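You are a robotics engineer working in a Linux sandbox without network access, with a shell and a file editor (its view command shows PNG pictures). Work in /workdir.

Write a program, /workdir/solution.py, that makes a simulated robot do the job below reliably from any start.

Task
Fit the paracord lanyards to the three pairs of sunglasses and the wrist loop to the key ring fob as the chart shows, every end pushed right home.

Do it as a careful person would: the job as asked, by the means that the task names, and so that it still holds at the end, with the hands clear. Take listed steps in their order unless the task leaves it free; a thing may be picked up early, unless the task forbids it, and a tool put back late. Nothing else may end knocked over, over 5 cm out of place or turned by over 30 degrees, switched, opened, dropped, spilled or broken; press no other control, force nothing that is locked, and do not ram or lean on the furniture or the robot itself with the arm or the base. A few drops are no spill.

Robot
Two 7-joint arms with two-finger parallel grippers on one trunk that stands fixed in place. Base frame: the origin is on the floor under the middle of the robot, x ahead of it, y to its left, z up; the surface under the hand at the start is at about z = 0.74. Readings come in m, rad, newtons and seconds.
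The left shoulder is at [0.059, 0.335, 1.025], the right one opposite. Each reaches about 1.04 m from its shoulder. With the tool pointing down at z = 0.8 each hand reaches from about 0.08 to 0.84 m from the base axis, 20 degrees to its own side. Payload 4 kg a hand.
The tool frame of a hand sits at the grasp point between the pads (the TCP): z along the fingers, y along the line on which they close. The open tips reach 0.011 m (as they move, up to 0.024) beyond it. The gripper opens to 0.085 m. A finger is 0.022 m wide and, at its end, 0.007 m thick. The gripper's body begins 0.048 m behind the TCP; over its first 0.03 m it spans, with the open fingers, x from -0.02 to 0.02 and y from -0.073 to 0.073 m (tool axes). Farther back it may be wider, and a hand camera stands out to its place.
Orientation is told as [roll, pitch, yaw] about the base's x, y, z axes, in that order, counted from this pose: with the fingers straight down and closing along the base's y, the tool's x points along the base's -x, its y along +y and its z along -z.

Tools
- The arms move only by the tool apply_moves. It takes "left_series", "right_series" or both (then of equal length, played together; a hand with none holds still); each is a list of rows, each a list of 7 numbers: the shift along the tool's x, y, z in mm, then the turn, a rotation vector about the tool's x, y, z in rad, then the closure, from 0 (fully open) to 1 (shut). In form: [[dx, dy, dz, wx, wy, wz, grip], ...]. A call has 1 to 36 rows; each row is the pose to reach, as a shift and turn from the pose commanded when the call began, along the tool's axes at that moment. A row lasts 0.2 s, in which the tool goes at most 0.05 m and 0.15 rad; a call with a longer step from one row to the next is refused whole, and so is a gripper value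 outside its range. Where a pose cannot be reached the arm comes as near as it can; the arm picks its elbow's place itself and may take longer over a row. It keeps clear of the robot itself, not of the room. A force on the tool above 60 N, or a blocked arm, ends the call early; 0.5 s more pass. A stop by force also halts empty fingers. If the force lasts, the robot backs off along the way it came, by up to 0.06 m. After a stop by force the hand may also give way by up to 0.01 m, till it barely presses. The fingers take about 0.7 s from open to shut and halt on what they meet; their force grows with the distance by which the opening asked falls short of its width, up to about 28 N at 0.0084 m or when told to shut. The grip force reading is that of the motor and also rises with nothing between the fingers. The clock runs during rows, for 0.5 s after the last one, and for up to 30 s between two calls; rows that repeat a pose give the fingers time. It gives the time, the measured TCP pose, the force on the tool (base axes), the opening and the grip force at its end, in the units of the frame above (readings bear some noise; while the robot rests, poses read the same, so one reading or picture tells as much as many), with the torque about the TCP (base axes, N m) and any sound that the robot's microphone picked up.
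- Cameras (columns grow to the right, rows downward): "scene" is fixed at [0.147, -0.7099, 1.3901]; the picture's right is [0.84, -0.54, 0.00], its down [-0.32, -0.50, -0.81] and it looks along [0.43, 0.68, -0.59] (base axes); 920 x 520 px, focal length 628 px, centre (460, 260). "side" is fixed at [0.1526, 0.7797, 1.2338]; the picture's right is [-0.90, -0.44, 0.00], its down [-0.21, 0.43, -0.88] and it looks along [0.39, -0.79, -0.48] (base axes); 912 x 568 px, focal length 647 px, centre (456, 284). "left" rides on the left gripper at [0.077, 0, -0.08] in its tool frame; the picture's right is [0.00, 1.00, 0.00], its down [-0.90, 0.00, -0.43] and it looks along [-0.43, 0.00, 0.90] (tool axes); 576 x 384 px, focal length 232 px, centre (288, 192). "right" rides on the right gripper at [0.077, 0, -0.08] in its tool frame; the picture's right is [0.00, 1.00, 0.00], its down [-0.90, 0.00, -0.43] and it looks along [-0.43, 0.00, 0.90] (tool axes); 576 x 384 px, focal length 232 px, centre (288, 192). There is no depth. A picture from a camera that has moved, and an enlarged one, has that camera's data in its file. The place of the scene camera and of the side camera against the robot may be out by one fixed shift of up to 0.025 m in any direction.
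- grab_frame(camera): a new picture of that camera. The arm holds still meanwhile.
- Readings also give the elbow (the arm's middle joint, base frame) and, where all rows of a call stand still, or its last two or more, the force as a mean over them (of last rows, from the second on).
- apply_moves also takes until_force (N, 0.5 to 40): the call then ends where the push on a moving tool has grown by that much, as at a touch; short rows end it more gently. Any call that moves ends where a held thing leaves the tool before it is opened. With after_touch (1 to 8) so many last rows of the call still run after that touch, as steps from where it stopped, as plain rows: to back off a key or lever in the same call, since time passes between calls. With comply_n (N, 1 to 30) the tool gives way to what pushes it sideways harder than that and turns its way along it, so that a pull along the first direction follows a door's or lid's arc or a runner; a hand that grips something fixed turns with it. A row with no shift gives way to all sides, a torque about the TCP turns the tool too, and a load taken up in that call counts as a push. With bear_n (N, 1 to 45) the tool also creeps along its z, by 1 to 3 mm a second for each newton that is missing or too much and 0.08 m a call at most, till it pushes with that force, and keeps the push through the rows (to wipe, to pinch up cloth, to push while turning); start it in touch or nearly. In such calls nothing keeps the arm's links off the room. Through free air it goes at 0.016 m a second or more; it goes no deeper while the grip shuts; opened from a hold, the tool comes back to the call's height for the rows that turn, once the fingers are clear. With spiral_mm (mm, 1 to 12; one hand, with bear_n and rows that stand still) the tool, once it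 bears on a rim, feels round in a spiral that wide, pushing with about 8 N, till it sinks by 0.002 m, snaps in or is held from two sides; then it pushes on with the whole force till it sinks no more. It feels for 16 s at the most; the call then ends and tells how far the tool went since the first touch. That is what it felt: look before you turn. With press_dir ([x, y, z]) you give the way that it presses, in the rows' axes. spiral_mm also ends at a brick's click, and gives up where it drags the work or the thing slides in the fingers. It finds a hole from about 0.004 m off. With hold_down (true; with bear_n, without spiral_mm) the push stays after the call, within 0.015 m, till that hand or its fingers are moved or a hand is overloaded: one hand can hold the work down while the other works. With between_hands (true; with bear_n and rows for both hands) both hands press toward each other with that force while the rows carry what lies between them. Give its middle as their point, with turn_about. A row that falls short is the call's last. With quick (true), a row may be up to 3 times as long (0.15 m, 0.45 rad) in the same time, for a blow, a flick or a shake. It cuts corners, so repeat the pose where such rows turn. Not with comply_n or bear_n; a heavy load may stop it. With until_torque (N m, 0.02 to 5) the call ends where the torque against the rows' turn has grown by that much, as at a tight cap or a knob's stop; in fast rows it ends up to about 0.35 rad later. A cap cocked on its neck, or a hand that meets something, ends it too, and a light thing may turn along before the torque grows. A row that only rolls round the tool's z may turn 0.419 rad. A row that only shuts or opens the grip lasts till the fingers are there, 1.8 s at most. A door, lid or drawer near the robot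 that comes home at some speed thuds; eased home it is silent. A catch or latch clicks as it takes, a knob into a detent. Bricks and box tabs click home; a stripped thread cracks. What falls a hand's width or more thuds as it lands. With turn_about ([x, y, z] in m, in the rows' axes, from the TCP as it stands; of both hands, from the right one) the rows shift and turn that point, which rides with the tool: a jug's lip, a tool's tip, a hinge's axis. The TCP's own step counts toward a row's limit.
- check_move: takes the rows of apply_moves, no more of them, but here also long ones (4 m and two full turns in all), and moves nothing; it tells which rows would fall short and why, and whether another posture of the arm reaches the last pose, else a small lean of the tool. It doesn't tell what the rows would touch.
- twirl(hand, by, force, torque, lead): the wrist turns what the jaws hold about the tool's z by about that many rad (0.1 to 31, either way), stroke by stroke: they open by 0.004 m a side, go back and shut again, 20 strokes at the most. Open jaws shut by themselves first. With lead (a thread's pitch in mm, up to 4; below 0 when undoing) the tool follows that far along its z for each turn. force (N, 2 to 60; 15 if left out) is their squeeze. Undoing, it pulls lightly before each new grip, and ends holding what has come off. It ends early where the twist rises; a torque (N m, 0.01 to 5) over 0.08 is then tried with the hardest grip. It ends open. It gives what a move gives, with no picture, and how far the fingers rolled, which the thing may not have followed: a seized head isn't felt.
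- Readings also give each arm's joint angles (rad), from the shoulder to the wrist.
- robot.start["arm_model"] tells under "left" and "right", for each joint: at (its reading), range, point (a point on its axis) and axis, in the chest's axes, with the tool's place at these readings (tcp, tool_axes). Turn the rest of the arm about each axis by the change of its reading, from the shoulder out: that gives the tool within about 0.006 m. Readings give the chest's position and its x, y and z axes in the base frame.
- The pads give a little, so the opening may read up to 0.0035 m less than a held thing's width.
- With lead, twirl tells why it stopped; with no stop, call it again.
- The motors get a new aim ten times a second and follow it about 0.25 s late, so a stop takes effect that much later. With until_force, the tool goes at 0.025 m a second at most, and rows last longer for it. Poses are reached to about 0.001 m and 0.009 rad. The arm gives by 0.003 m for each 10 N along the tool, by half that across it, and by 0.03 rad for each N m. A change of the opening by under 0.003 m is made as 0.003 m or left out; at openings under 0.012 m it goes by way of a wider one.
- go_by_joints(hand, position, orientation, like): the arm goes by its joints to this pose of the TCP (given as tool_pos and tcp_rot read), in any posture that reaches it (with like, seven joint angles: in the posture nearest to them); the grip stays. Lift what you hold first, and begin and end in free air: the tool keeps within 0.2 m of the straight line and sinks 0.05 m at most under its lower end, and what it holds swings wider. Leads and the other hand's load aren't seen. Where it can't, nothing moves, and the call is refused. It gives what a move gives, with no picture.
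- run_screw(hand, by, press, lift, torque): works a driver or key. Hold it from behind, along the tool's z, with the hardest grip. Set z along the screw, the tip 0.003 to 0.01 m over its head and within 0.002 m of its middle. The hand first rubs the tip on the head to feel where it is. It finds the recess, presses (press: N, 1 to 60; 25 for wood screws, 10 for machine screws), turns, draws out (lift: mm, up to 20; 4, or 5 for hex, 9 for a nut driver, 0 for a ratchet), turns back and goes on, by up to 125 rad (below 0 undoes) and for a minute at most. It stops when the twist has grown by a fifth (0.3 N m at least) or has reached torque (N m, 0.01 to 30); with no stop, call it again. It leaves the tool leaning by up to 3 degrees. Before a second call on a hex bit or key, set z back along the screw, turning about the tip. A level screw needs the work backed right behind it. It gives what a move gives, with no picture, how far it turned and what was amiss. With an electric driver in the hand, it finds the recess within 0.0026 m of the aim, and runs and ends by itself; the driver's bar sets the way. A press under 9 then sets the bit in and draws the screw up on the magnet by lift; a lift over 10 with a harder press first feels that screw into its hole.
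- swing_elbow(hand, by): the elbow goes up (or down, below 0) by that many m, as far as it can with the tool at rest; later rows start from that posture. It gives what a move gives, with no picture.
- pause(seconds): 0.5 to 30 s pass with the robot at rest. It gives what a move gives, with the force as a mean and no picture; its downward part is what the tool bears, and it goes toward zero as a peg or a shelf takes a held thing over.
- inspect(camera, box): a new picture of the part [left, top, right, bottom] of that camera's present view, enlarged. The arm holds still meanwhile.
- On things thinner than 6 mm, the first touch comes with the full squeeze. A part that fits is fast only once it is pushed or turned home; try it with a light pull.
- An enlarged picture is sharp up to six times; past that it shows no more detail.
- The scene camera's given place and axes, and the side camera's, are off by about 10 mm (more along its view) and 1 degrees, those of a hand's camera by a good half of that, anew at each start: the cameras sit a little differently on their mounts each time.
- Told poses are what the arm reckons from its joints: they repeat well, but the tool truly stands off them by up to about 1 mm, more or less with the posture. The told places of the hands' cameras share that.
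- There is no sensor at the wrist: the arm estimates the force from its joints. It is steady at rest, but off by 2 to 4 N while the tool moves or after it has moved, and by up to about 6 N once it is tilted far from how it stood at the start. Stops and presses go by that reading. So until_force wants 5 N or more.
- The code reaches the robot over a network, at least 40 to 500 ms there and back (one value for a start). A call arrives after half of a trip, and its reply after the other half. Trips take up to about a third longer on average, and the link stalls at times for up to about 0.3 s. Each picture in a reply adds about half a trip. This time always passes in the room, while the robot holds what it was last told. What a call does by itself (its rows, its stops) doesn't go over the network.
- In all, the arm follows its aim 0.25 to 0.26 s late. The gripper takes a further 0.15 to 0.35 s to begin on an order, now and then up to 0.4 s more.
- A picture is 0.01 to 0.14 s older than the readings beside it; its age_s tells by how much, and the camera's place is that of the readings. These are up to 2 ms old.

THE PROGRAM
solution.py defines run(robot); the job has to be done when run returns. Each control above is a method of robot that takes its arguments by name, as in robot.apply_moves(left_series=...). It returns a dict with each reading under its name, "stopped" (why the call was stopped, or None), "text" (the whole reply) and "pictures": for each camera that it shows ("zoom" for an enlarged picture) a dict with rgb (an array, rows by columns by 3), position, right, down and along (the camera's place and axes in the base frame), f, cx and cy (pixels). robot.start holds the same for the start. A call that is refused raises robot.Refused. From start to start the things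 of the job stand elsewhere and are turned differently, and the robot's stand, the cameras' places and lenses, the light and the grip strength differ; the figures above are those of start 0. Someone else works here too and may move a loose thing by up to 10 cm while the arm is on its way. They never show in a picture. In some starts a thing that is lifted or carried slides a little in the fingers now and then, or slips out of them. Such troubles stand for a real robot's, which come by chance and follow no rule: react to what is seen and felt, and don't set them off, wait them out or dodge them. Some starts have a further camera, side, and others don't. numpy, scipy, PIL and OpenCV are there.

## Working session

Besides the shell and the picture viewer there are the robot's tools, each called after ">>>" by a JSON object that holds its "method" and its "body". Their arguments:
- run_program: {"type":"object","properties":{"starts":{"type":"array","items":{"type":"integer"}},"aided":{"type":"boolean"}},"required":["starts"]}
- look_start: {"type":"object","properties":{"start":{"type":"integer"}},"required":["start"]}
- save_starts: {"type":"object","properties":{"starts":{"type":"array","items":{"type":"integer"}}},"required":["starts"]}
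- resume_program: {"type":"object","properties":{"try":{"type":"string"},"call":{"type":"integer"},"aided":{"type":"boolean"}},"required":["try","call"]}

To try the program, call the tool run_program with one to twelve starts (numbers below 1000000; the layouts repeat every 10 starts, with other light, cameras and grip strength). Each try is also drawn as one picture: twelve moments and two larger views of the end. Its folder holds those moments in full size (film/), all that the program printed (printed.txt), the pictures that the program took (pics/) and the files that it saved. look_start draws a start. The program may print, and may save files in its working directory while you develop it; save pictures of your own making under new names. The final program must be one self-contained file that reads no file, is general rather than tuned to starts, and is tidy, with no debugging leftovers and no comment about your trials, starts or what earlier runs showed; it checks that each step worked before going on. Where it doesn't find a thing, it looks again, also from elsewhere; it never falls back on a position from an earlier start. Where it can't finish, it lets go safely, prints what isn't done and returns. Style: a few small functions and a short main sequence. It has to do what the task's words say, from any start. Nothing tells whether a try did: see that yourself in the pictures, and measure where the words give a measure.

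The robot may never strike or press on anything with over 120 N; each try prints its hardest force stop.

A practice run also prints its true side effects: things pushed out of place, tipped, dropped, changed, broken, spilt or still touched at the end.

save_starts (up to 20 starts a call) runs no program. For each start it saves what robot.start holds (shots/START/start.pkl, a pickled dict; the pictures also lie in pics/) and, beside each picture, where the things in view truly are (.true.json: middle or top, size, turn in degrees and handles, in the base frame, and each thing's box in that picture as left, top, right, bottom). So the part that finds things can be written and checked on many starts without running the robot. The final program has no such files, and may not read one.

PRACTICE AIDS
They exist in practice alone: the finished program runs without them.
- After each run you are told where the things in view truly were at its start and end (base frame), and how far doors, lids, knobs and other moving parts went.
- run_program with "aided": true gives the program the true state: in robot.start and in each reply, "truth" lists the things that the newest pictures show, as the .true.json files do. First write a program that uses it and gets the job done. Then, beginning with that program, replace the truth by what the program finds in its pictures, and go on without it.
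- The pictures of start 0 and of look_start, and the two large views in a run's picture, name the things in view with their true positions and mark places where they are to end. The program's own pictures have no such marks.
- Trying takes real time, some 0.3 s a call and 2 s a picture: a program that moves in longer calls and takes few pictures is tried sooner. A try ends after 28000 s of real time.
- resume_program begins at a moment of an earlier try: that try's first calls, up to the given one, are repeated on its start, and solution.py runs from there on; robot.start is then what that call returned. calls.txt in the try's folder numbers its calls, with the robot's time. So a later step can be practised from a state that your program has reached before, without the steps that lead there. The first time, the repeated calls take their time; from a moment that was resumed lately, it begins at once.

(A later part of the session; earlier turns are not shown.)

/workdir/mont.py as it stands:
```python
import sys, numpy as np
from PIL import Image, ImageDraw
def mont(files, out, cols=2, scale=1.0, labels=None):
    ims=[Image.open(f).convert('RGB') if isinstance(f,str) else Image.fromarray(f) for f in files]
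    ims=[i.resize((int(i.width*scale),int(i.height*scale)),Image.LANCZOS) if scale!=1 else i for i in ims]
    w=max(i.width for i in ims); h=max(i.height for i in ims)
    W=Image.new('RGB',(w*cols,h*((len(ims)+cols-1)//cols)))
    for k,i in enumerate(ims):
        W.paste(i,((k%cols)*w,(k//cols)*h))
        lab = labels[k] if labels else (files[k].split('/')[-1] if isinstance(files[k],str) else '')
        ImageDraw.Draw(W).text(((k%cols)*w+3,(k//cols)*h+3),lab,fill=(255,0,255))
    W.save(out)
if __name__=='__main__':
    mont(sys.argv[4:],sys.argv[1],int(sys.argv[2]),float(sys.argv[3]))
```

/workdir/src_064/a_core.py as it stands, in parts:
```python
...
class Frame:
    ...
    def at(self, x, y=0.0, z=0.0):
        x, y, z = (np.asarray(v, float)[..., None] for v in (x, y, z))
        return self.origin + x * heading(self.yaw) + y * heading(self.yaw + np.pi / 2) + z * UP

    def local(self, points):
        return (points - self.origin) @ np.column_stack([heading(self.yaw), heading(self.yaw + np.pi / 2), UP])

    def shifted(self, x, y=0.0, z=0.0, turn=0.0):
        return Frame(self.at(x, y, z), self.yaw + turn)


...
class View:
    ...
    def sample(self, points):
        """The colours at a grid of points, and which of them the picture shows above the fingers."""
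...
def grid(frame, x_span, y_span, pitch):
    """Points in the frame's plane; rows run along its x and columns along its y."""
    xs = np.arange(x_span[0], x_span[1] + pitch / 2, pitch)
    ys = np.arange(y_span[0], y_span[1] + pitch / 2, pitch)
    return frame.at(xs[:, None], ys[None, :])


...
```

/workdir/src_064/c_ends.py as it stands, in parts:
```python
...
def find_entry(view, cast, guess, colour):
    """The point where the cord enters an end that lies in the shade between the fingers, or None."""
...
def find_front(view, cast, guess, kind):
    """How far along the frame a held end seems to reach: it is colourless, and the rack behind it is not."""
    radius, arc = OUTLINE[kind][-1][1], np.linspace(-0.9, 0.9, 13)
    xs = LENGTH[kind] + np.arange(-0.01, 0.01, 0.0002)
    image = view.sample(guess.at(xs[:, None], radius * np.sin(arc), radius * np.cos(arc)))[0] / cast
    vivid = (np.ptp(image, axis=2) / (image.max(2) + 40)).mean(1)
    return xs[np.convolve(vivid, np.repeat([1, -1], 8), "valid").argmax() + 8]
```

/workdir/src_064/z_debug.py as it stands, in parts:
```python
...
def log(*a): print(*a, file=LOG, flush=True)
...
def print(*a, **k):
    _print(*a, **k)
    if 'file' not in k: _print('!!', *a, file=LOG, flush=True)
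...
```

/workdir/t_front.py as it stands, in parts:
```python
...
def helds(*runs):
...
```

>>> {"method": "run_program", "body": {"starts": [240,241,242,243,244,245,246,247,248,249]}}

```text
start 240: the program ran to its end; ended at 825 s after 471 calls; force stops 0; side effects: none; picture: runs/064_start240/film.png
truly, at the start (base frame, m): orange lanyard cord middle [0.497, 0.394, 0.743]; orange cord sleeve middle [0.648, 0.386, 0.746], turned -92.0 degrees; orange cord plug middle [0.348, 0.399, 0.746], turned -93.0 degrees; orange lanyard cord middle [0.618, 0.25, 0.744]; orange cord plug middle [0.478, 0.285, 0.746], turned -125.0 degrees; orange cord sleeve middle [0.763, 0.213, 0.746], turned -104.0 degrees; blue lanyard cord middle [0.449, 0.262, 0.747]; blue cord sleeve middle [0.554, 0.27, 0.746], turned -76.0 degrees; blue cord plug middle [0.43, 0.199, 0.746], turned 36.0 degrees; blue lanyard cord middle [0.521, 0.285, 0.743]; blue cord plug middle [0.424, 0.255, 0.746], turned -55.0 degrees; blue cord sleeve middle [0.625, 0.292, 0.746], turned -86.0 degrees; green lanyard cord middle [0.492, -0.301, 0.743]; green cord sleeve middle [0.642, -0.304, 0.746], turned -92.0 degrees; green cord plug middle [0.343, -0.296, 0.746], turned -92.0 degrees; green lanyard cord middle [0.594, -0.369, 0.743]
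truly, at the end (base frame, m): orange lanyard cord middle [0.397, 0.203, 0.751]; orange cord sleeve middle [0.469, 0.221, 0.779], turned 83.0 degrees; orange cord plug middle [0.471, 0.173, 0.76], turned 91.0 degrees; orange lanyard cord middle [0.402, 0.138, 0.751]; orange cord plug middle [0.471, 0.148, 0.76], turned 91.0 degrees; orange cord sleeve middle [0.461, 0.11, 0.78], turned 86.0 degrees; blue lanyard cord middle [0.402, -0.011, 0.751]; blue cord sleeve middle [0.462, -0.04, 0.78], turned -93.0 degrees; blue cord plug middle [0.471, 0.0, 0.76], turned 92.0 degrees; blue lanyard cord middle [0.396, 0.053, 0.752]; blue cord plug middle [0.471, 0.025, 0.76], turned -30.0 degrees; blue cord sleeve middle [0.468, 0.072, 0.78], turned -92.0 degrees; green lanyard cord middle [0.409, -0.126, 0.751]; green cord sleeve middle [0.462, -0.082, 0.78], turned 115.0 degrees; green cord plug middle [0.471, -0.121, 0.76], turned 89.0 degrees; green lanyard cord middle [0.396, -0.175, 0.753]
All ends are home.

start 241: the program ran to its end; ended at 887 s after 502 calls; force stops 0; side effects: none; picture: runs/064_start241/film.png
truly, at the start (base frame, m): orange lanyard cord middle [0.554, 0.288, 0.743]; orange cord sleeve middle [0.705, 0.282, 0.746], turned -91.0 degrees; orange cord plug middle [0.405, 0.29, 0.746], turned -91.0 degrees; orange lanyard cord middle [0.659, 0.164, 0.744]; orange cord plug middle [0.52, 0.182, 0.746], turned -103.0 degrees; orange cord sleeve middle [0.795, 0.132, 0.746], turned -96.0 degrees; blue lanyard cord middle [0.554, 0.239, 0.743]; blue cord sleeve middle [0.704, 0.25, 0.746], turned -86.0 degrees; blue cord plug middle [0.405, 0.231, 0.746], turned -86.0 degrees; blue lanyard cord middle [0.641, 0.154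, 0.743]; blue cord plug middle [0.493, 0.147, 0.746], turned -88.0 degrees; blue cord sleeve middle [0.791, 0.16, 0.746], turned -87.0 degrees; green lanyard cord middle [0.701, -0.418, 0.746]; green cord sleeve middle [0.799, -0.378, 0.746], turned -91.0 degrees; green cord plug middle [0.707, -0.406, 0.747], turned 25.0 degrees; green lanyard cord middle [0.551, -0.406, 0.743]
truly, at the end (base frame, m): orange lanyard cord middle [0.446, 0.102, 0.751]; orange cord sleeve middle [0.518, 0.12, 0.78], turned 67.0 degrees; orange cord plug middle [0.521, 0.073, 0.76], turned 91.0 degrees; orange lanyard cord middle [0.452, 0.039, 0.751]; orange cord plug middle [0.521, 0.048, 0.76], turned 91.0 degrees; orange cord sleeve middle [0.512, 0.008, 0.78], turned -89.0 degrees; blue lanyard cord middle [0.449, -0.107, 0.751]; blue cord sleeve middle [0.513, -0.141, 0.78], turned -92.0 degrees; blue cord plug middle [0.521, -0.1, 0.76], turned 92.0 degrees; blue lanyard cord middle [0.455, -0.038, 0.752]; blue cord plug middle [0.521, -0.075, 0.76], turned -89.0 degrees; blue cord sleeve middle [0.517, -0.03, 0.78], turned -92.0 degrees; green lanyard cord middle [0.446, -0.269, 0.754]; green cord sleeve middle [0.519, -0.294, 0.779], turned -87.0 degrees; green cord plug middle [0.521, -0.246, 0.76], turned -91.0 degrees; green lanyard cord middle [0.456, -0.217, 0.751]
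right hand: the right green plug has slid in the fingers
All ends are home.

start 242: the program ran to its end; ended at 1012 s after 621 calls; force stops 0; side effects: none; picture: runs/064_start242/film.png
truly, at the start (base frame, m): orange lanyard cord middle [0.556, 0.392, 0.743]; orange cord sleeve middle [0.707, 0.383, 0.746], turned -92.0 degrees; orange cord plug middle [0.407, 0.395, 0.746], turned -92.0 degrees; orange lanyard cord middle [0.633, 0.244, 0.743]; orange cord plug middle [0.484, 0.246, 0.746], turned -91.0 degrees; orange cord sleeve middle [0.784, 0.241, 0.746], turned -91.0 degrees; blue lanyard cord middle [0.555, 0.335, 0.743]; blue cord sleeve middle [0.704, 0.313, 0.746], turned -99.0 degrees; blue cord plug middle [0.408, 0.359, 0.746], turned -99.0 degrees; blue lanyard cord middle [0.623, 0.275, 0.743]; blue cord plug middle [0.474, 0.274, 0.746], turned -90.0 degrees; blue cord sleeve middle [0.773, 0.275, 0.746], turned -90.0 degrees; green lanyard cord middle [0.599, -0.287, 0.743]; green cord sleeve middle [0.75, -0.294, 0.746], turned -93.0 degrees; green cord plug middle [0.45, -0.279, 0.746], turned -93.0 degrees; green lanyard cord middle [0.541, -0.315, 0.743]
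truly, at the end (base frame, m): orange lanyard cord middle [0.445, 0.2, 0.751]; orange cord sleeve middle [0.515, 0.217, 0.78], turned 88.0 degrees; orange cord plug middle [0.521, 0.173, 0.76], turned 91.0 degrees; orange lanyard cord middle [0.455, 0.135, 0.751]; orange cord plug middle [0.521, 0.148, 0.76], turned 92.0 degrees; orange cord sleeve middle [0.516, 0.105, 0.78], turned 93.0 degrees; blue lanyard cord middle [0.446, 0.047, 0.751]; blue cord sleeve middle [0.518, 0.071, 0.779], turned -89.0 degrees; blue cord plug middle [0.521, 0.025, 0.76], turned 91.0 degrees; blue lanyard cord middle [0.447, -0.042, 0.753]; blue cord plug middle [0.521, 0.0, 0.76], turned -51.0 degrees; blue cord sleeve middle [0.513, -0.04, 0.78], turned -96.0 degrees; green lanyard cord middle [0.45, -0.105, 0.751]; green cord sleeve middle [0.512, -0.082, 0.78], turned -82.0 degrees; green cord plug middle [0.521, -0.121, 0.76], turned 88.0 degrees; green lanyard cord middle [0.447, -0.178, 0.752]
left hand: the right blue plug has slid in the fingers
left hand: the right blue plug has slid in the fingers
left hand: the right blue plug has slid in the fingers
left hand: the right blue plug has slid in the fingers
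left hand: the right blue plug has slid in the fingers
left hand: the right blue plug has slid in the fingers
left hand: the right blue plug has slid in the fingers
All ends are home.

start 243: the program ran to its end; ended at 785 s after 475 calls; force stops 0; side effects: none; picture: runs/064_start243/film.png
truly, at the start (base frame, m): orange lanyard cord middle [0.601, 0.336, 0.743]; orange cord sleeve middle [0.749, 0.344, 0.746], turned -95.0 degrees; orange cord plug middle [0.453, 0.329, 0.746], turned -86.0 degrees; orange lanyard cord middle [0.502, 0.382, 0.743]; orange cord plug middle [0.353, 0.384, 0.746], turned -91.0 degrees; orange cord sleeve middle [0.652, 0.379, 0.746], turned -90.0 degrees; blue lanyard cord middle [0.536, 0.358, 0.744]; blue cord sleeve middle [0.658, 0.403, 0.749], turned 4.0 degrees; blue cord plug middle [0.389, 0.349, 0.746], turned -78.0 degrees; blue lanyard cord middle [0.538, 0.291, 0.743]; blue cord plug middle [0.389, 0.292, 0.746], turned -90.0 degrees; blue cord sleeve middle [0.688, 0.289, 0.746], turned -90.0 degrees; green lanyard cord middle [0.515, -0.248, 0.743]; green cord sleeve middle [0.665, -0.257, 0.746], turned -94.0 degrees; green cord plug middle [0.366, -0.237, 0.746], turned -94.0 degrees; green lanyard cord middle [0.641, -0.292, 0.743]
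truly, at the end (base frame, m): orange lanyard cord middle [0.397, 0.249, 0.751]; orange cord sleeve middle [0.469, 0.271, 0.779], turned 77.0 degrees; orange cord plug middle [0.471, 0.223, 0.76], turned 91.0 degrees; orange lanyard cord middle [0.393, 0.177, 0.752]; orange cord plug middle [0.471, 0.198, 0.76], turned 90.0 degrees; orange cord sleeve middle [0.461, 0.16, 0.78], turned -94.0 degrees; blue lanyard cord middle [0.396, 0.104, 0.752]; blue cord sleeve middle [0.468, 0.122, 0.78], turned -88.0 degrees; blue cord plug middle [0.471, 0.075, 0.76], turned 91.0 degrees; blue lanyard cord middle [0.403, 0.04, 0.751]; blue cord plug middle [0.471, 0.05, 0.76], turned 92.0 degrees; blue cord sleeve middle [0.462, 0.01, 0.78], turned -110.0 degrees; green lanyard cord middle [0.4, -0.071, 0.751]; green cord sleeve middle [0.456, -0.038, 0.78], turned 62.0 degrees; green cord plug middle [0.471, -0.072, 0.76], turned 89.0 degrees; green lanyard cord middle [0.4, -0.139, 0.752]
All ends are home.

start 244: the program ran to its end; ended at 920 s after 530 calls; force stops 0; side effects: none; picture: runs/064_start244/film.png
truly, at the start (base frame, m): orange lanyard cord middle [0.493, 0.44, 0.744]; orange cord sleeve middle [0.606, 0.458, 0.746], turned 156.0 degrees; orange cord plug middle [0.403, 0.444, 0.746], turned 163.0 degrees; orange lanyard cord middle [0.439, 0.434, 0.744]; orange cord plug middle [0.393, 0.414, 0.746], turned 3.0 degrees; orange cord sleeve middle [0.454, 0.327, 0.746], turned -145.0 degrees; blue lanyard cord middle [0.593, 0.395, 0.743]; blue cord sleeve middle [0.722, 0.448, 0.746], turned -74.0 degrees; blue cord plug middle [0.458, 0.352, 0.746], turned -65.0 degrees; blue lanyard cord middle [0.527, 0.294, 0.743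]; blue cord plug middle [0.378, 0.292, 0.746], turned -90.0 degrees; blue cord sleeve middle [0.678, 0.294, 0.746], turned -90.0 degrees; green lanyard cord middle [0.45, -0.228, 0.743]; green cord sleeve middle [0.598, -0.256, 0.746], turned -101.0 degrees; green cord plug middle [0.304, -0.199, 0.746], turned -101.0 degrees; green lanyard cord middle [0.523, -0.299, 0.743]
truly, at the end (base frame, m): orange lanyard cord middle [0.346, 0.251, 0.754]; orange cord sleeve middle [0.419, 0.271, 0.779], turned 95.0 degrees; orange cord plug middle [0.421, 0.223, 0.76], turned -89.0 degrees; orange lanyard cord middle [0.345, 0.184, 0.751]; orange cord plug middle [0.421, 0.198, 0.76], turned 91.0 degrees; orange cord sleeve middle [0.411, 0.159, 0.78], turned -94.0 degrees; blue lanyard cord middle [0.346, 0.105, 0.752]; blue cord sleeve middle [0.419, 0.123, 0.779], turned -91.0 degrees; blue cord plug middle [0.421, 0.075, 0.76], turned 91.0 degrees; blue lanyard cord middle [0.353, 0.042, 0.751]; blue cord plug middle [0.421, 0.05, 0.76], turned 91.0 degrees; blue cord sleeve middle [0.412, 0.011, 0.78], turned 87.0 degrees; green lanyard cord middle [0.349, -0.049, 0.751]; green cord sleeve middle [0.412, -0.033, 0.78], turned -92.0 degrees; green cord plug middle [0.421, -0.072, 0.76], turned 89.0 degrees; green lanyard cord middle [0.347, -0.129, 0.752]
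All ends are home.

start 245: the program ran to its end; ended at 868 s after 517 calls; force stops 0; side effects: none; picture: runs/064_start245/film.png
truly, at the start (base frame, m): orange lanyard cord middle [0.685, 0.345, 0.743]; orange cord sleeve middle [0.836, 0.35, 0.746], turned -87.0 degrees; orange cord plug middle [0.537, 0.335, 0.746], turned -87.0 degrees; orange lanyard cord middle [0.768, 0.278, 0.743]; orange cord plug middle [0.621, 0.303, 0.746], turned -100.0 degrees; orange cord sleeve middle [0.916, 0.25, 0.746], turned -100.0 degrees; blue lanyard cord middle [0.699, 0.242, 0.743]; blue cord sleeve middle [0.85, 0.243, 0.746], turned -90.0 degrees; blue cord plug middle [0.55, 0.244, 0.746], turned -90.0 degrees; blue lanyard cord middle [0.672, 0.202, 0.743]; blue cord plug middle [0.524, 0.213, 0.746], turned -94.0 degrees; blue cord sleeve middle [0.822, 0.19, 0.746], turned -94.0 degrees; green lanyard cord middle [0.84, -0.351, 0.744]; green cord sleeve middle [0.883, -0.44, 0.746], turned -107.0 degrees; green cord plug middle [0.932, -0.297, 0.746], turned 84.0 degrees; green lanyard cord middle [0.691, -0.366, 0.743]
truly, at the end (base frame, m): orange lanyard cord middle [0.546, 0.151, 0.752]; orange cord sleeve middle [0.619, 0.17, 0.78], turned -90.0 degrees; orange cord plug middle [0.621, 0.123, 0.76], turned 91.0 degrees; orange lanyard cord middle [0.555, 0.086, 0.75]; orange cord plug middle [0.621, 0.098, 0.76], turned 91.0 degrees; orange cord sleeve middle [0.612, 0.059, 0.78], turned -91.0 degrees; blue lanyard cord middle [0.547, 0.004, 0.752]; blue cord sleeve middle [0.619, 0.023, 0.779], turned 109.0 degrees; blue cord plug middle [0.621, -0.025, 0.76], turned 91.0 degrees; blue lanyard cord middle [0.551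, -0.057, 0.751]; blue cord plug middle [0.621, -0.05, 0.76], turned 92.0 degrees; blue cord sleeve middle [0.611, -0.088, 0.78], turned -114.0 degrees; green lanyard cord middle [0.549, -0.205, 0.752]; green cord sleeve middle [0.616, -0.241, 0.779], turned -89.0 degrees; green cord plug middle [0.621, -0.197, 0.76], turned -91.0 degrees; green lanyard cord middle [0.559, -0.176, 0.751]
All ends are home.

start 246: the program ran to its end; ended at 880 s after 503 calls; force stops 0; side effects: none; picture: runs/064_start246/film.png
truly, at the start (base frame, m): orange lanyard cord middle [0.736, 0.337, 0.743]; orange cord sleeve middle [0.887, 0.333, 0.746], turned -91.0 degrees; orange cord plug middle [0.587, 0.337, 0.746], turned -91.0 degrees; orange lanyard cord middle [0.665, 0.404, 0.743]; orange cord plug middle [0.516, 0.402, 0.746], turned -90.0 degrees; orange cord sleeve middle [0.815, 0.404, 0.746], turned -90.0 degrees; blue lanyard cord middle [0.612, 0.379, 0.743]; blue cord sleeve middle [0.762, 0.365, 0.746], turned -96.0 degrees; blue cord plug middle [0.464, 0.395, 0.746], turned -96.0 degrees; blue lanyard cord middle [0.67, 0.311, 0.743]; blue cord plug middle [0.521, 0.315, 0.746], turned -92.0 degrees; blue cord sleeve middle [0.82, 0.305, 0.746], turned -92.0 degrees; green lanyard cord middle [0.657, -0.299, 0.743]; green cord sleeve middle [0.797, -0.352, 0.746], turned -111.0 degrees; green cord plug middle [0.518, -0.245, 0.746], turned -111.0 degrees; green lanyard cord middle [0.676, -0.301, 0.743]
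truly, at the end (base frame, m): orange lanyard cord middle [0.502, 0.187, 0.751]; orange cord sleeve middle [0.561, 0.16, 0.78], turned -99.0 degrees; orange cord plug middle [0.571, 0.198, 0.76], turned 92.0 degrees; orange lanyard cord middle [0.498, 0.234, 0.753]; orange cord plug middle [0.571, 0.223, 0.76], turned 91.0 degrees; orange cord sleeve middle [0.569, 0.271, 0.779], turned 74.0 degrees; blue lanyard cord middle [0.496, 0.104, 0.752]; blue cord sleeve middle [0.568, 0.121, 0.78], turned -45.0 degrees; blue cord plug middle [0.571, 0.075, 0.76], turned 91.0 degrees; blue lanyard cord middle [0.503, 0.04, 0.751]; blue cord plug middle [0.571, 0.05, 0.76], turned 91.0 degrees; blue cord sleeve middle [0.562, 0.01, 0.78], turned 92.0 degrees; green lanyard cord middle [0.502, -0.06, 0.751]; green cord sleeve middle [0.563, -0.031, 0.78], turned -84.0 degrees; green cord plug middle [0.571, -0.071, 0.76], turned 88.0 degrees; green lanyard cord middle [0.496, -0.124, 0.752]
right hand: the end is not between the fingers
All ends are home.

start 247: the program ran to its end; ended at 861 s after 513 calls; force stops 0; side effects: none; picture: runs/064_start247/film.png
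truly, at the start (base frame, m): orange lanyard cord middle [0.682, 0.333, 0.743]; orange cord sleeve middle [0.833, 0.334, 0.746], turned -89.0 degrees; orange cord plug middle [0.533, 0.328, 0.746], turned -89.0 degrees; orange lanyard cord middle [0.717, 0.269, 0.743]; orange cord plug middle [0.568, 0.269, 0.746], turned -91.0 degrees; orange cord sleeve middle [0.867, 0.266, 0.746], turned -91.0 degrees; blue lanyard cord middle [0.668, 0.249, 0.743]; blue cord sleeve middle [0.818, 0.25, 0.746], turned -90.0 degrees; blue cord plug middle [0.519, 0.25, 0.746], turned -90.0 degrees; blue lanyard cord middle [0.682, 0.203, 0.743]; blue cord plug middle [0.533, 0.207, 0.746], turned -92.0 degrees; blue cord sleeve middle [0.833, 0.197, 0.746], turned -92.0 degrees; green lanyard cord middle [0.707, -0.33, 0.743]; green cord sleeve middle [0.858, -0.332, 0.746], turned -91.0 degrees; green cord plug middle [0.558, -0.327, 0.746], turned -91.0 degrees; green lanyard cord middle [0.641, -0.429, 0.743]
truly, at the end (base frame, m): orange lanyard cord middle [0.547, 0.145, 0.751]; orange cord sleeve middle [0.618, 0.169, 0.78], turned -73.0 degrees; orange cord plug middle [0.621, 0.123, 0.76], turned 91.0 degrees; orange lanyard cord middle [0.552, 0.077, 0.751]; orange cord plug middle [0.621, 0.098, 0.76], turned 92.0 degrees; orange cord sleeve middle [0.612, 0.058, 0.78], turned 88.0 degrees; blue lanyard cord middle [0.545, 0.002, 0.752]; blue cord sleeve middle [0.617, 0.019, 0.78], turned 67.0 degrees; blue cord plug middle [0.621, -0.025, 0.76], turned 91.0 degrees; blue lanyard cord middle [0.555, -0.062, 0.751]; blue cord plug middle [0.621, -0.05, 0.76], turned 92.0 degrees; blue cord sleeve middle [0.614, -0.093, 0.78], turned -101.0 degrees; green lanyard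 cord middle [0.556, -0.172, 0.751]; green cord sleeve middle [0.611, -0.133, 0.78], turned 97.0 degrees; green cord plug middle [0.621, -0.172, 0.76], turned 88.0 degrees; green lanyard cord middle [0.554, -0.227, 0.752]
right hand: the end is not between the fingers
All ends are home.

start 248: the program ran to its end; ended at 1200 s after 701 calls; force stops 0; side effects: none; picture: runs/064_start248/film.png
truly, at the start (base frame, m): orange lanyard cord middle [0.692, 0.412, 0.748]; orange cord plug middle [0.566, 0.485, 0.746], turned -100.0 degrees; orange lanyard cord middle [0.773, 0.461, 0.743]; orange cord plug middle [0.627, 0.449, 0.746], turned -85.0 degrees; orange cord sleeve middle [0.918, 0.482, 0.746], turned -84.0 degrees; blue lanyard cord middle [0.645, 0.422, 0.743]; blue cord sleeve middle [0.795, 0.412, 0.746], turned -94.0 degrees; blue cord plug middle [0.497, 0.434, 0.746], turned -94.0 degrees; blue lanyard cord middle [0.73, 0.376, 0.743]; blue cord plug middle [0.581, 0.377, 0.746], turned -91.0 degrees; blue cord sleeve middle [0.881, 0.374, 0.746], turned -91.0 degrees; green lanyard cord middle [0.678, -0.19, 0.743]; green cord sleeve middle [0.829, -0.196, 0.746], turned -92.0 degrees; green cord plug middle [0.53, -0.183, 0.746], turned -92.0 degrees; green lanyard cord middle [0.708, -0.266, 0.744]; green cord plug middle [0.568, -0.263, 0.746], turned -92.0 degrees
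truly, at the end (base frame, m): orange lanyard cord middle [0.554, 0.241, 0.751]; orange cord sleeve middle [0.61, 0.211, 0.78], turned 87.0 degrees; orange cord plug middle [0.621, 0.249, 0.76], turned 91.0 degrees; orange lanyard cord middle [0.548, 0.301, 0.752]; orange cord plug middle [0.621, 0.274, 0.76], turned 90.0 degrees; orange cord sleeve middle [0.62, 0.322, 0.779], turned 86.0 degrees; blue lanyard cord middle [0.546, 0.152, 0.752]; blue cord sleeve middle [0.618, 0.171, 0.78], turned -85.0 degrees; blue cord plug middle [0.621, 0.125, 0.76], turned 91.0 degrees; blue lanyard cord middle [0.554, 0.087, 0.751]; blue cord plug middle [0.621, 0.1, 0.76], turned 92.0 degrees; blue cord sleeve middle [0.612, 0.06, 0.78], turned -98.0 degrees; green lanyard cord middle [0.554, 0.006, 0.751]; green cord sleeve middle [0.62, 0.028, 0.779], turned 86.0 degrees; green cord plug middle [0.621, -0.022, 0.76], turned 90.0 degrees; green lanyard cord middle [0.61, -0.205, 0.743]
right hand: the right green plug has slid in the fingers
right hand: the right green plug has slid in the fingers
right hand: the right green plug has slid in the fingers
right hand: the right green plug has slid in the fingers
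right hand: the right green plug has slid in the fingers
right hand: the right green plug has slid in the fingers
right hand: the right green plug has slid in the fingers
right hand: the right green plug has slid in the fingers
Not fitted: right green plug, right green sleeve

start 249: the program ran to its end; ended at 771 s after 464 calls; force stops 0; side effects: none; picture: runs/064_start249/film.png
truly, at the start (base frame, m): orange lanyard cord middle [0.603, 0.33, 0.743]; orange cord sleeve middle [0.753, 0.319, 0.746], turned -93.0 degrees; orange cord plug middle [0.454, 0.336, 0.746], turned -93.0 degrees; orange lanyard cord middle [0.624, 0.291, 0.743]; orange cord plug middle [0.475, 0.305, 0.746], turned -96.0 degrees; orange cord sleeve middle [0.773, 0.274, 0.746], turned -96.0 degrees; blue lanyard cord middle [0.667, 0.238, 0.744]; blue cord sleeve middle [0.807, 0.213, 0.746], turned -95.0 degrees; blue cord plug middle [0.531, 0.246, 0.746], turned -89.0 degrees; blue lanyard cord middle [0.61, 0.224, 0.743]; blue cord plug middle [0.462, 0.214, 0.746], turned -87.0 degrees; blue cord sleeve middle [0.759, 0.232, 0.746], turned -85.0 degrees; green lanyard cord middle [0.61, -0.382, 0.747]; green cord sleeve middle [0.697, -0.375, 0.746], turned -82.0 degrees; green cord plug middle [0.505, -0.363, 0.746], turned -94.0 degrees; green lanyard cord middle [0.543, -0.359, 0.743]
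truly, at the end (base frame, m): orange lanyard cord middle [0.451, 0.158, 0.751]; orange cord sleeve middle [0.526, 0.181, 0.779], turned -64.0 degrees; orange cord plug middle [0.521, 0.123, 0.76], turned 91.0 degrees; orange lanyard cord middle [0.447, 0.088, 0.75]; orange cord plug middle [0.521, 0.098, 0.76], turned 91.0 degrees; orange cord sleeve middle [0.505, 0.071, 0.78], turned 81.0 degrees; blue lanyard cord middle [0.446, 0.003, 0.752]; blue cord sleeve middle [0.518, 0.021, 0.78], turned -21.0 degrees; blue cord plug middle [0.521, -0.025, 0.76], turned 91.0 degrees; blue lanyard cord middle [0.454, -0.06, 0.751]; blue cord plug middle [0.521, -0.05, 0.76], turned 91.0 degrees; blue cord sleeve middle [0.513, -0.09, 0.78], turned -91.0 degrees; green lanyard cord middle [0.447, -0.219, 0.753]; green cord sleeve middle [0.519, -0.244, 0.779], turned -94.0 degrees; green cord plug middle [0.521, -0.196, 0.76], turned 89.0 degrees; green lanyard cord middle [0.46, -0.172, 0.751]
All ends are home.
```

```bash
cd /workdir && grep -n -B3 "has slid" runs/064_start248/log.txt | grep -E "push_home|slid" | head -20; ls runs/064_start248/h*.jpg | tr '\n' ' '; echo; grep -n -B3 "has slid" runs/064_start242/log.txt | grep -E "push_home" ; grep -B3 "has slid" runs/064_start241/log.txt | grep -E "push_home"; cat t_front4.py; grep -n -A22 "^def find_entry" solution.py;  grep -n -A22 "^def find_front" solution.py
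```

```text
152-c347 > push_home (right green plug, F[   0.2 -161.    20.3]0, 19.5)
153:!! right hand: the right green plug has slid in the fingers
163-c386 > push_home (right green plug, F[   0.1 -161.3   20.3]0, 19.7)
164:!! right hand: the right green plug has slid in the fingers
174-c425 > push_home (right green plug, F[   0.3 -160.4   20.3]0, 19.8)
175:!! right hand: the right green plug has slid in the fingers
185-c464 > push_home (right green plug, F[   0.5 -160.8   20.3]0, 19.8)
186:!! right hand: the right green plug has slid in the fingers
196-c503 > push_home (right green plug, F[   0.3 -160.9   20.3]0, 19.7)
197:!! right hand: the right green plug has slid in the fingers
207-c542 > push_home (right green plug, F[   0.3 -160.7   20.3]0, 20.2)
208:!! right hand: the right green plug has slid in the fingers
218-c581 > push_home (right green plug, F[   0.5 -161.1   20.3]0, 20.2)
219:!! right hand: the right green plug has slid in the fingers
229-c620 > push_home (right green plug, F[   0.4 -160.6   20.3]0, 19.4)
230:!! right hand: the right green plug has slid in the fingers
runs/064_start248/h056.jpg runs/064_start248/h077.jpg runs/064_start248/h109.jpg runs/064_start248/h130.jpg runs/064_start248/h162.jpg runs/064_start248/h183.jpg runs/064_start248/h215.jpg runs/064_start248/h236.jpg runs/064_start248/h294.jpg runs/064_start248/h317.jpg runs/064_start248/h349.jpg runs/064_start248/h388.jpg runs/064_start248/h427.jpg runs/064_start248/h466.jpg runs/064_start248/h505.jpg runs/064_start248/h544.jpg runs/064_start248/h583.jpg runs/064_start248/h622.jpg runs/064_start248/h661.jpg runs/064_start248/h682.jpg 
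16-c54 > push_home (right blue plug, F[ -0.2 -12.2  20.3]0, 20.1)
40-c112 > push_home (right blue plug, F[ -0.6 -12.5  20.3]0, 19.9)
49-c134 > push_home (right blue plug, F[ -0.4 -12.4  20.3]0, 19.0)
58-c156 > push_home (right blue plug, F[ -0.4 -12.5  20.3]0, 20.5)
69-c182 > push_home (right blue plug, F[ -0.2 -12.3  20.3]0, 19.3)
78-c204 > push_home (right blue plug, F[ -0.3 -12.3  20.3]0, 19.5)
87-c226 > push_home (right blue plug, F[  0.6 -12.2  20.3]0, 20.3)
c372 > push_home (right green plug, F[   0.4 -161.5   20.3]0, 20.1)
from t_front import *
R={}
for name,v,cast,rear,colour,kind,tilt,first in helds(*sys.argv[1:]):
    e=find_entry(v,cast,rear,colour)
    if e is None or tilt: continue
    x,y=rear.local(e)[:2]
    R.setdefault((name[:3],'L' if colour in('blue','orange') else 'R'),{'plug':[],'sleeve':[]})[kind].append(f"{colour[0]}{(find_front(v,cast,rear.shifted(0,y),kind)-x)*1000:.1f}")
for k,r in R.items(): print(*k,' '.join(r['plug']).ljust(32),'|',' '.join(r['sleeve']))
361:def find_entry(view, cast, guess, colour):
362-    """The point where the cord enters an end that lies in the shade between the fingers, or None."""
363-    points = grid(guess, (-0.009, 0.009), (-0.0044, 0.0044), 0.0002)
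364-    image = cv2.GaussianBlur(view.sample(points)[0] / cast, (0, 0), 1.2)
365-    pure = cv2.cvtColor(np.float32([[[CORD_HUES[colour][0], 1, 1]]]), cv2.COLOR_HSV2RGB)[0, 0]
366-    vivid = image @ (pure - pure.mean()) / (image.max(2) + 6)
367-    level = max(np.percentile(vivid, 92), 0.2)
368-    cord = ramp(vivid / level, 0.55, 0.75)
369-    last = np.argmax(np.cumsum(cord.mean(1) - 0.15))
370-    stub = slice(last - 10, last)
371-    return np.tensordot(cord[stub], points[stub]) / cord[stub].sum() if 10 <= last < len(cord) - 1 else None
372-
373-
374-def find_front(view, cast, guess, kind):
375-    """How far along the frame a held end seems to reach: it is colourless, and the rack behind it is not."""
376-    radius, arc = OUTLINE[kind][-1][1], np.linspace(-0.9, 0.9, 13)
377-    xs = LENGTH[kind] + np.arange(-0.01, 0.01, 0.0002)
378-    image = view.sample(guess.at(xs[:, None], radius * np.sin(arc), radius * np.cos(arc)))[0] / cast
379-    vivid = (np.ptp(image, axis=2) / (image.max(2) + 40)).mean(1)
380-    return xs[np.convolve(vivid, np.repeat([1, -1], 8), "valid").argmax() + 8]
381-
382-
383-# ---------------------------------------------------------------- finding the blocks and the arms' tips
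374:def find_front(view, cast, guess, kind):
375-    """How far along the frame a held end seems to reach: it is colourless, and the rack behind it is not."""
376-    radius, arc = OUTLINE[kind][-1][1], np.linspace(-0.9, 0.9, 13)
377-    xs = LENGTH[kind] + np.arange(-0.01, 0.01, 0.0002)
378-    image = view.sample(guess.at(xs[:, None], radius * np.sin(arc), radius * np.cos(arc)))[0] / cast
379-    vivid = (np.ptp(image, axis=2) / (image.max(2) + 40)).mean(1)
380-    return xs[np.convolve(vivid, np.repeat([1, -1], 8), "valid").argmax() + 8]
381-
382-
383-# ---------------------------------------------------------------- finding the blocks and the arms' tips
384-
385-def find_block(plan, colour, yaw):
386-    """The frame at the top of a block's or the fob's face, from its sides and its far edge, or None."""
387-    solid = cv2.blur(tint(plan.image, *BLOCK_HUES[colour]) * plan.shown, (60, 36))
388-    middle = Frame(plan.points[peak(solid)], yaw)
389-    # The exposure shifts the colour, so it is taken from the most vivid part of the block itself.
390-    own = hsv(plan.read(plan.image, grid(middle, (-0.011, 0.011), (-0.021, 0.021), 0.001))).reshape(-1, 3)
391-    hue, saturation, _ = np.median(own[own[:, 1] >= np.percentile(own[:, 1], 70)], 0)
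392-    shade = tint(plan.image, hue, 0.62 * BLOCK_HUES[colour][1], 0.65 * saturation) * plan.shown
393-
394-    def along_rim(origins, yaws, margin):
395-        depth, half = BLOCK[0] / 2 + margin, BLOCK[1] / 2 - 0.0003 + margin
396-        rim = patch(np.linspace(-0.008, 0.007, 8), [-half, half]) + patch([depth], np.linspace(-0.017, 0.017, 16))
```

```bash
cd /workdir && python3 t_front4.py 064; cat t_front.py | head -30; python3 mont.py v/m.png 4 0.45 runs/064_start248/h{317,349,388,427}.jpg runs/064_start242/h{056,114,136,158}.jpg runs/064_start241/h374.jpg $(ls runs/064_start242/h2[4-9]*.jpg | head -3)
```

```text
240 L b30.7 b30.7 o30.3 o30.3          | b31.7 b31.9 o31.9 o32.3
240 R g30.3 g30.3 y30.7 y29.9          | g31.9 g31.9
241 L b29.8 b30.0 o30.0 o30.1          | b33.1 b30.7 o31.4 o31.2
241 R g30.2 g32.1 g29.9 y30.4 y30.2    | g33.3 g31.7
242 L b33.4 b33.8 b33.6 b34.6 b33.7 b33.0 b32.6 b32.0 b31.2 o30.8 o31.2 | b33.8 b32.1 o32.7 o32.7
242 R g30.5 g30.3 y29.7 y30.1          | g31.7 g31.9
243 L b30.0 b30.3 o30.6 o31.3          | b32.1 b31.7 o32.2 o31.7
243 R g30.2 g30.3 y31.4 y29.8          | g32.1 g32.1 g31.9
244 L b29.4 b29.4 o29.8 o30.3          | b31.9 b31.1 o31.4 o31.0
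244 R g31.3 g30.0 y30.3 y30.2          | g32.5 g32.1
245 L b30.2 b29.7 o30.0 o30.0          | b31.3 b31.7 b31.9 o31.2 o31.2
245 R g30.0 g29.8 y29.9 y29.7          | g31.7 g31.5
246 L b29.6 b30.9 o29.9 o30.7          | b31.5 b31.4 o31.6 o31.8
246 R g31.0 g30.5 y30.3 y30.1          | g32.1 g32.0
247 L b30.2 b30.6 o30.9 o31.1          | b32.3 b32.3 o33.0 o32.4
247 R g30.3 g30.3 y30.4 y30.1          | g32.1 g31.7
248 L b29.6 b30.3 o31.2 o30.4          | b31.4 b31.7 o31.7 o32.0
248 R g31.8 g33.6 g32.8 g35.6 g33.8 g33.3 g33.6 g33.6 g34.8 y30.0 y29.8 | g32.1
249 L b30.1 b30.2 o31.0 o30.2          | b32.1 b31.9 o31.7 o31.6 o31.8
249 R g31.5 g31.5 y31.2 y30.9          | g32.9 g33.1
from lib import *
def helds(*runs):
    for run in sorted(sum((glob.glob(f'runs/{p}*') for p in runs),[])):
        if not os.path.exists(run+'/held.pkl'): continue
        H=pickle.load(open(run+'/held.pkl','rb')); last=None
        for n,(pic,mount,cast,pos,yaw,height,colour,kind,tilt) in H.items():
            v=View(dict(pic,rgb=cv2.imread(f'{run}/h{n:03d}.jpg')[...,::-1].copy()),mount)
            rear=Frame(pos-height*UP,yaw).shifted(-HOLD[kind])
            yield f'{run[14:]}:{n}',v,cast,rear,colour,kind,tilt,height!=last
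            last=height
if __name__=='__main__':
    ims=[]
    for name,v,cast,rear,colour,kind,tilt,first in helds(*sys.argv[1:]):
        if not first: continue
        im=v.rgb.copy()
        for p in (rear.at(0),rear.at(LENGTH[kind],0,OUTLINE[kind][-1][1])):
            x,y=v.project(p).astype(int); cv2.line(im,(x-60,y),(x-45,y),(255,0,255),1)
        im=np.ascontiguousarray(im[60:,208:368]); cv2.putText(im,f'{name} {tilt}',(2,14),0,0.5,(255,255,0),1); ims.append((kind,tilt,im))
    ims=[i[2] for i in sorted(ims,key=lambda i:i[:2])]
    while len(ims)%11: ims.append(ims[0]*0)
    cv2.imwrite('v/m.jpg',np.vstack([np.hstack(ims[k:k+11]) for k in range(0,len(ims),11)])[...,::-1])
```

View /workdir/v/m.png

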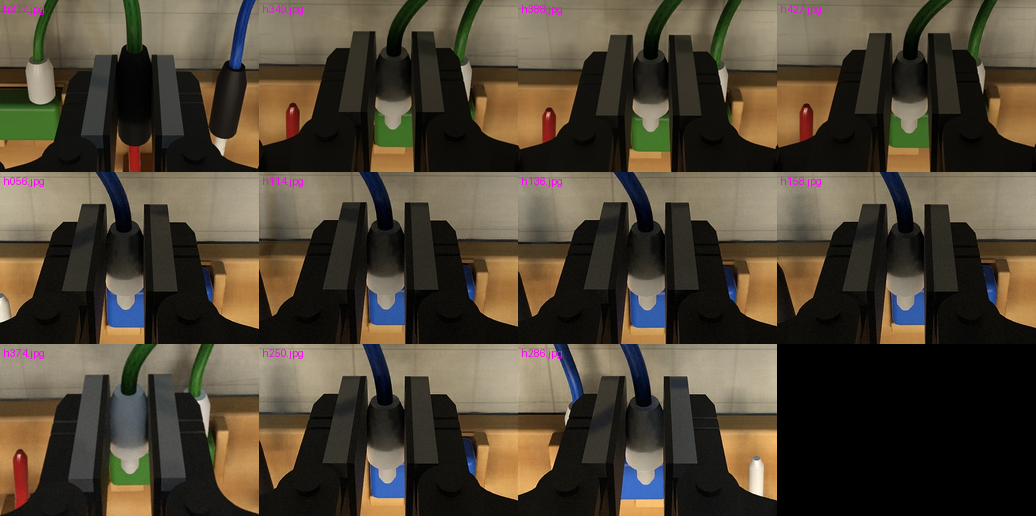

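```bash
cd /workdir && cat > t_ent.py <<'EOF'
from t_front import *
ims=[]
for name,v,cast,rear,colour,kind,tilt,first in helds(*sys.argv[1:]):
    if kind!='plug': continue
    e=find_entry(v,cast,rear,colour)
    x,y=rear.local(e)[:2]; f=find_front(v,cast,rear.shifted(0,y),kind)
    print(name,colour,f'x {x*1000:.1f} front {f*1000:.1f} len {(f-x)*1000:.1f}')
    pts=grid(rear,(-0.012,0.012),(-0.007,0.007),0.0001)
    im=v.sample(pts)[0]/cast; im=(255*(im/255).clip(0,1)**0.5).astype(np.uint8).copy()
    r=int((x+0.012)/0.0001); cv2.line(im,(0,r),(25,r),(255,0,255),1); r=int((f-0.0302+0.012)/0.0001); cv2.line(im,(115,r),(140,r),(255,255,0),1)
    cv2.putText(im,name,(2,234),0,0.45,(255,255,0),1); ims.append(im)
while len(ims)%10: ims.append(ims[0]*0)
cv2.imwrite('v/m.png',np.vstack([np.hstack(ims[k:k+10]) for k in range(0,len(ims),10)])[...,::-1])
EOF
python3 t_ent.py 064_start242 064_start248 | paste - - 
```

```text
242:56 blue x -0.2 front 33.2 len 33.4	242:114 blue x -0.6 front 33.2 len 33.8
242:136 blue x -0.6 front 33.0 len 33.6	242:158 blue x -1.2 front 33.4 len 34.6
242:184 blue x -0.3 front 33.4 len 33.7	242:206 blue x 0.0 front 33.0 len 33.0
242:228 blue x 1.0 front 33.6 len 32.6	242:250 blue x 1.0 front 33.0 len 32.0
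242:286 blue x 2.6 front 33.8 len 31.2	242:339 orange x 3.4 front 34.2 len 30.8
242:392 orange x 2.4 front 33.6 len 31.2	242:471 green x 2.1 front 32.6 len 30.5
242:528 green x 0.5 front 30.8 len 30.3	242:581 yellow x 1.5 front 31.2 len 29.7
242:602 yellow x 0.5 front 30.6 len 30.1	248:56 blue x 2.6 front 32.2 len 29.6
248:109 blue x 1.7 front 32.0 len 30.3	248:162 orange x 2.4 front 33.6 len 31.2
248:215 orange x 2.0 front 32.4 len 30.4	248:294 green x -0.8 front 31.0 len 31.8
248:349 green x -1.8 front 31.8 len 33.6	248:388 green x -1.6 front 31.2 len 32.8
248:427 green x -2.2 front 33.4 len 35.6	248:466 green x -1.2 front 32.6 len 33.8
248:505 green x -2.1 front 31.2 len 33.3	248:544 green x -1.6 front 32.0 len 33.6
248:583 green x -1.8 front 31.8 len 33.6	248:622 green x -2.6 front 32.2 len 34.8
248:661 yellow x 0.2 front 30.2 len 30.0	248:682 yellow x 0.0 front 29.8 len 29.8
```

View /workdir/v/m.png

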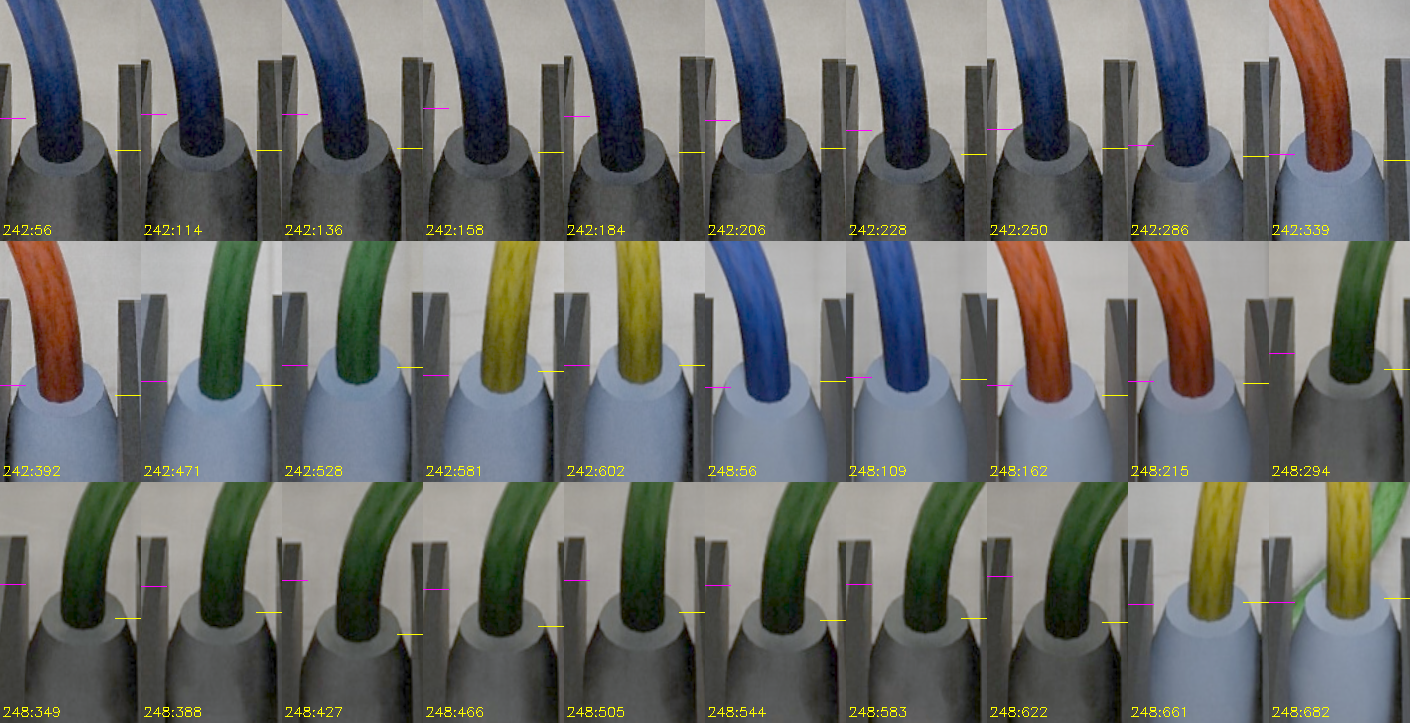

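```bash
cd /workdir && cat > t_ent2.py <<'EOF'
from t_front import *
ims=[]
for name,v,cast,rear,colour,kind,tilt,first in helds(*sys.argv[2:]):
    if kind!=sys.argv[1] or tilt or not first: continue
    e=find_entry(v,cast,rear,colour)
    if e is None: print(name,'None'); continue
    x,y=rear.local(e)[:2]; f=find_front(v,cast,rear.shifted(0,y),kind)
    pts=grid(rear,(-0.012,0.012),(-0.007,0.007),0.0001)
    im=v.sample(pts)[0]/cast; r=int((x+0.012)/0.0001); b=im[r-20:r,55:85].max(2).mean()
    im=(255*(im/255).clip(0,1)**0.5).astype(np.uint8).copy()
    cv2.line(im,(0,r),(25,r),(255,0,255),1); r=int((f-0.0318+0.012)/0.0001); cv2.line(im,(115,r),(140,r),(255,255,0),1)
    cv2.putText(im,f'{name} {(f-x)*1000:.1f}',(2,234),0,0.45,(255,255,0),1); ims.append((b,im))
print(len(ims))
ims=[i[1] for i in sorted(ims,key=lambda i:i[0])]; ims=ims[:20]+ims[20::len(ims)//10][:10]
while len(ims)%10: ims.append(ims[0]*0)
cv2.imwrite('v/m.png',np.vstack([np.hstack(ims[k:k+10]) for k in range(0,len(ims),10)])[...,::-1])
EOF
ls -d runs/*/held.pkl | cut -c6-8 | uniq -c | tr '\n' ' '; python3 t_ent2.py sleeve 053 059 064
```

```text
      4 026       1 029       8 030       2 051       3 052      10 053       3 054       4 058      10 059      10 064 158
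```

View /workdir/v/m.png

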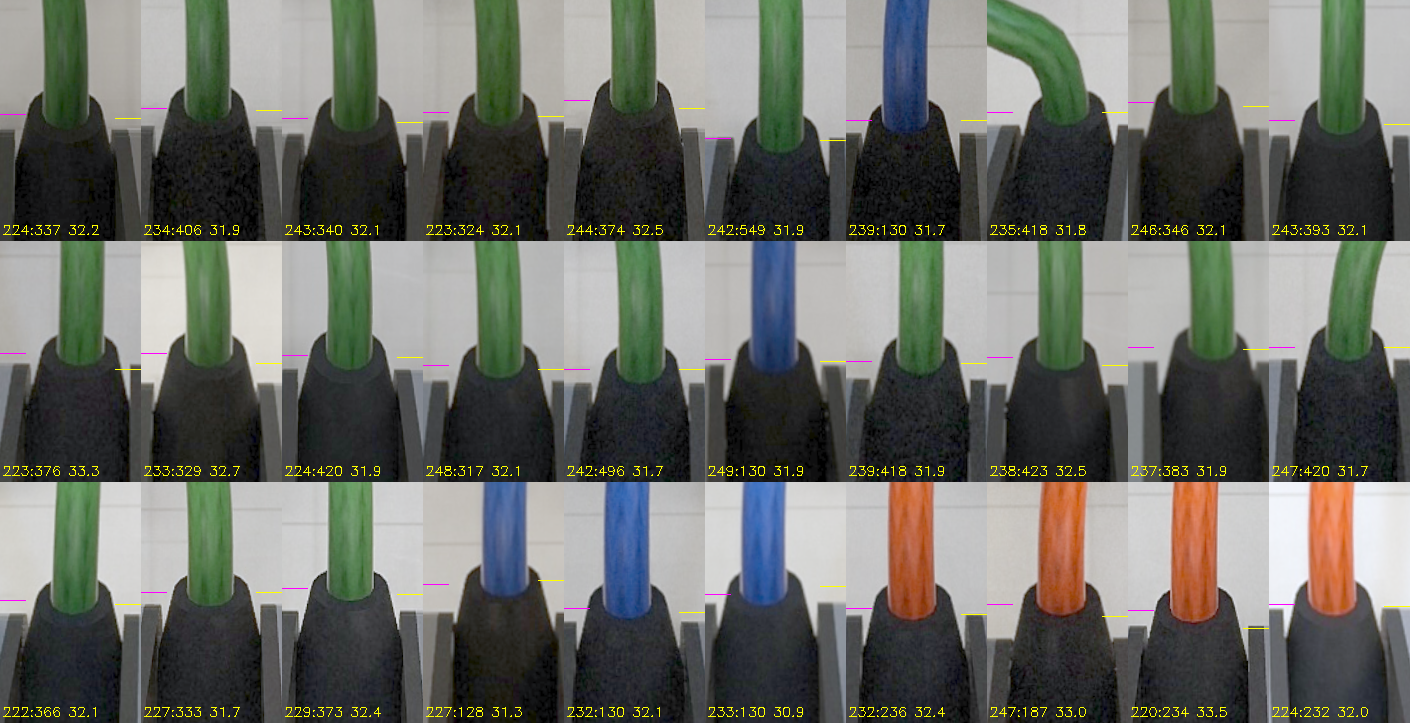

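```bash
cd /workdir && cat > t_ent3.py <<'EOF'
from t_front import *
def find_entry2(view, cast, guess):
    places, arc = grid(guess, (-0.008, 0.008), (-0.0026, 0.0026), 0.0002).reshape(-1, 1, 3), np.linspace(-1.2, 1.2, 15)
    def shade(radius):
        rim = guess.at(0, radius * np.sin(arc), radius * np.cos(arc)) - guess.origin
        return np.log(view.sample(places + rim)[0] + 8).reshape(-1, 5, 3, 3).mean(2)
    step = np.linalg.norm(sum(shade(R + margin) - shade(R - margin) for margin in (0.0003, 0.0006, 0.0009)), axis=2) / 3
    score = step.min(1)
    near = np.maximum(score - 0.8 * score.max(), 0)
    return places[score.argmax(), 0], near @ places[:, 0] / near.sum(), score.max()
R=float(os.environ.get('R',0.0022))
if __name__=='__main__':
    rows=[]
    for name,v,cast,rear,colour,kind,tilt,first in helds(*sys.argv[1:]):
        e=find_entry(v,cast,rear,colour); a,b,s=find_entry2(v,cast,rear)
        if e is None: print(name,'old None',kind,tilt,rear.local(a)*1000,s); continue
        o=rear.local(e)[:2]*1000; a=rear.local(a)[:2]*1000; b=rear.local(b)[:2]*1000
        f=find_front(v,cast,rear.shifted(0,b[1]/1000),kind)*1000
        rows.append((name,colour,kind,tilt,o,a,b,s,f))
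    pickle.dump(rows,open('/tmp/rows.pkl','wb'))
    np.set_printoptions(precision=2,suppress=True)
    for kind in ('plug','sleeve'):
        r=[x for x in rows if x[2]==kind and not x[3]]
        for k in (5,6):
            d=np.array([x[k]-x[4] for x in r]); L=np.array([x[8]-x[k][0] for x in r])
            print(kind,len(r),'dx',np.percentile(d[:,0],[1,10,50,90,99]),'dy',np.percentile(d[:,1],[1,10,50,90,99]),'len',np.percentile(L,[0,1,10,50,90,99,100]))
        print('  old len',np.percentile([x[8]-x[4][0] for x in r],[0,1,10,50,90,99,100]),'score',np.percentile([x[7] for x in r],[0,1,10,50,90]))
EOF
python3 t_ent3.py 053 059 064
```

```text
236:348 old None plug 0 [ 4.2 -1.   0. ] 0.54020107
plug 260 dx [-0.26 -0.24 -0.04  0.45  3.96] dy [-0.37 -0.19 -0.05  0.16  0.38] len [29.   29.4  29.8  30.2  31.2  32.28 32.6 ]
plug 260 dx [-0.33 -0.19  0.03  0.46  3.95] dy [-0.25 -0.06 -0.    0.06  0.36] len [29.   29.37 29.78 30.29 31.08 32.3  32.5 ]
  old len [28.76 29.35 29.75 30.34 31.76 34.32 35.59] score [1.51 1.89 2.17 2.63 2.92]
sleeve 194 dx [-1.33 -0.46 -0.26 -0.06  0.13] dy [-0.51 -0.24 -0.04  0.11  0.24] len [31.2  31.2  31.6  32.2  33.14 34.61 38.6 ]
sleeve 194 dx [-1.7  -0.44 -0.29 -0.08  0.08] dy [-0.8  -0.12 -0.03  0.04  0.11] len [31.11 31.28 31.67 32.28 33.1  34.48 34.86]
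  old len [30.72 30.94 31.34 31.96 32.87 33.78 34.56] score [0.33 0.42 0.6  1.02 1.36]
```

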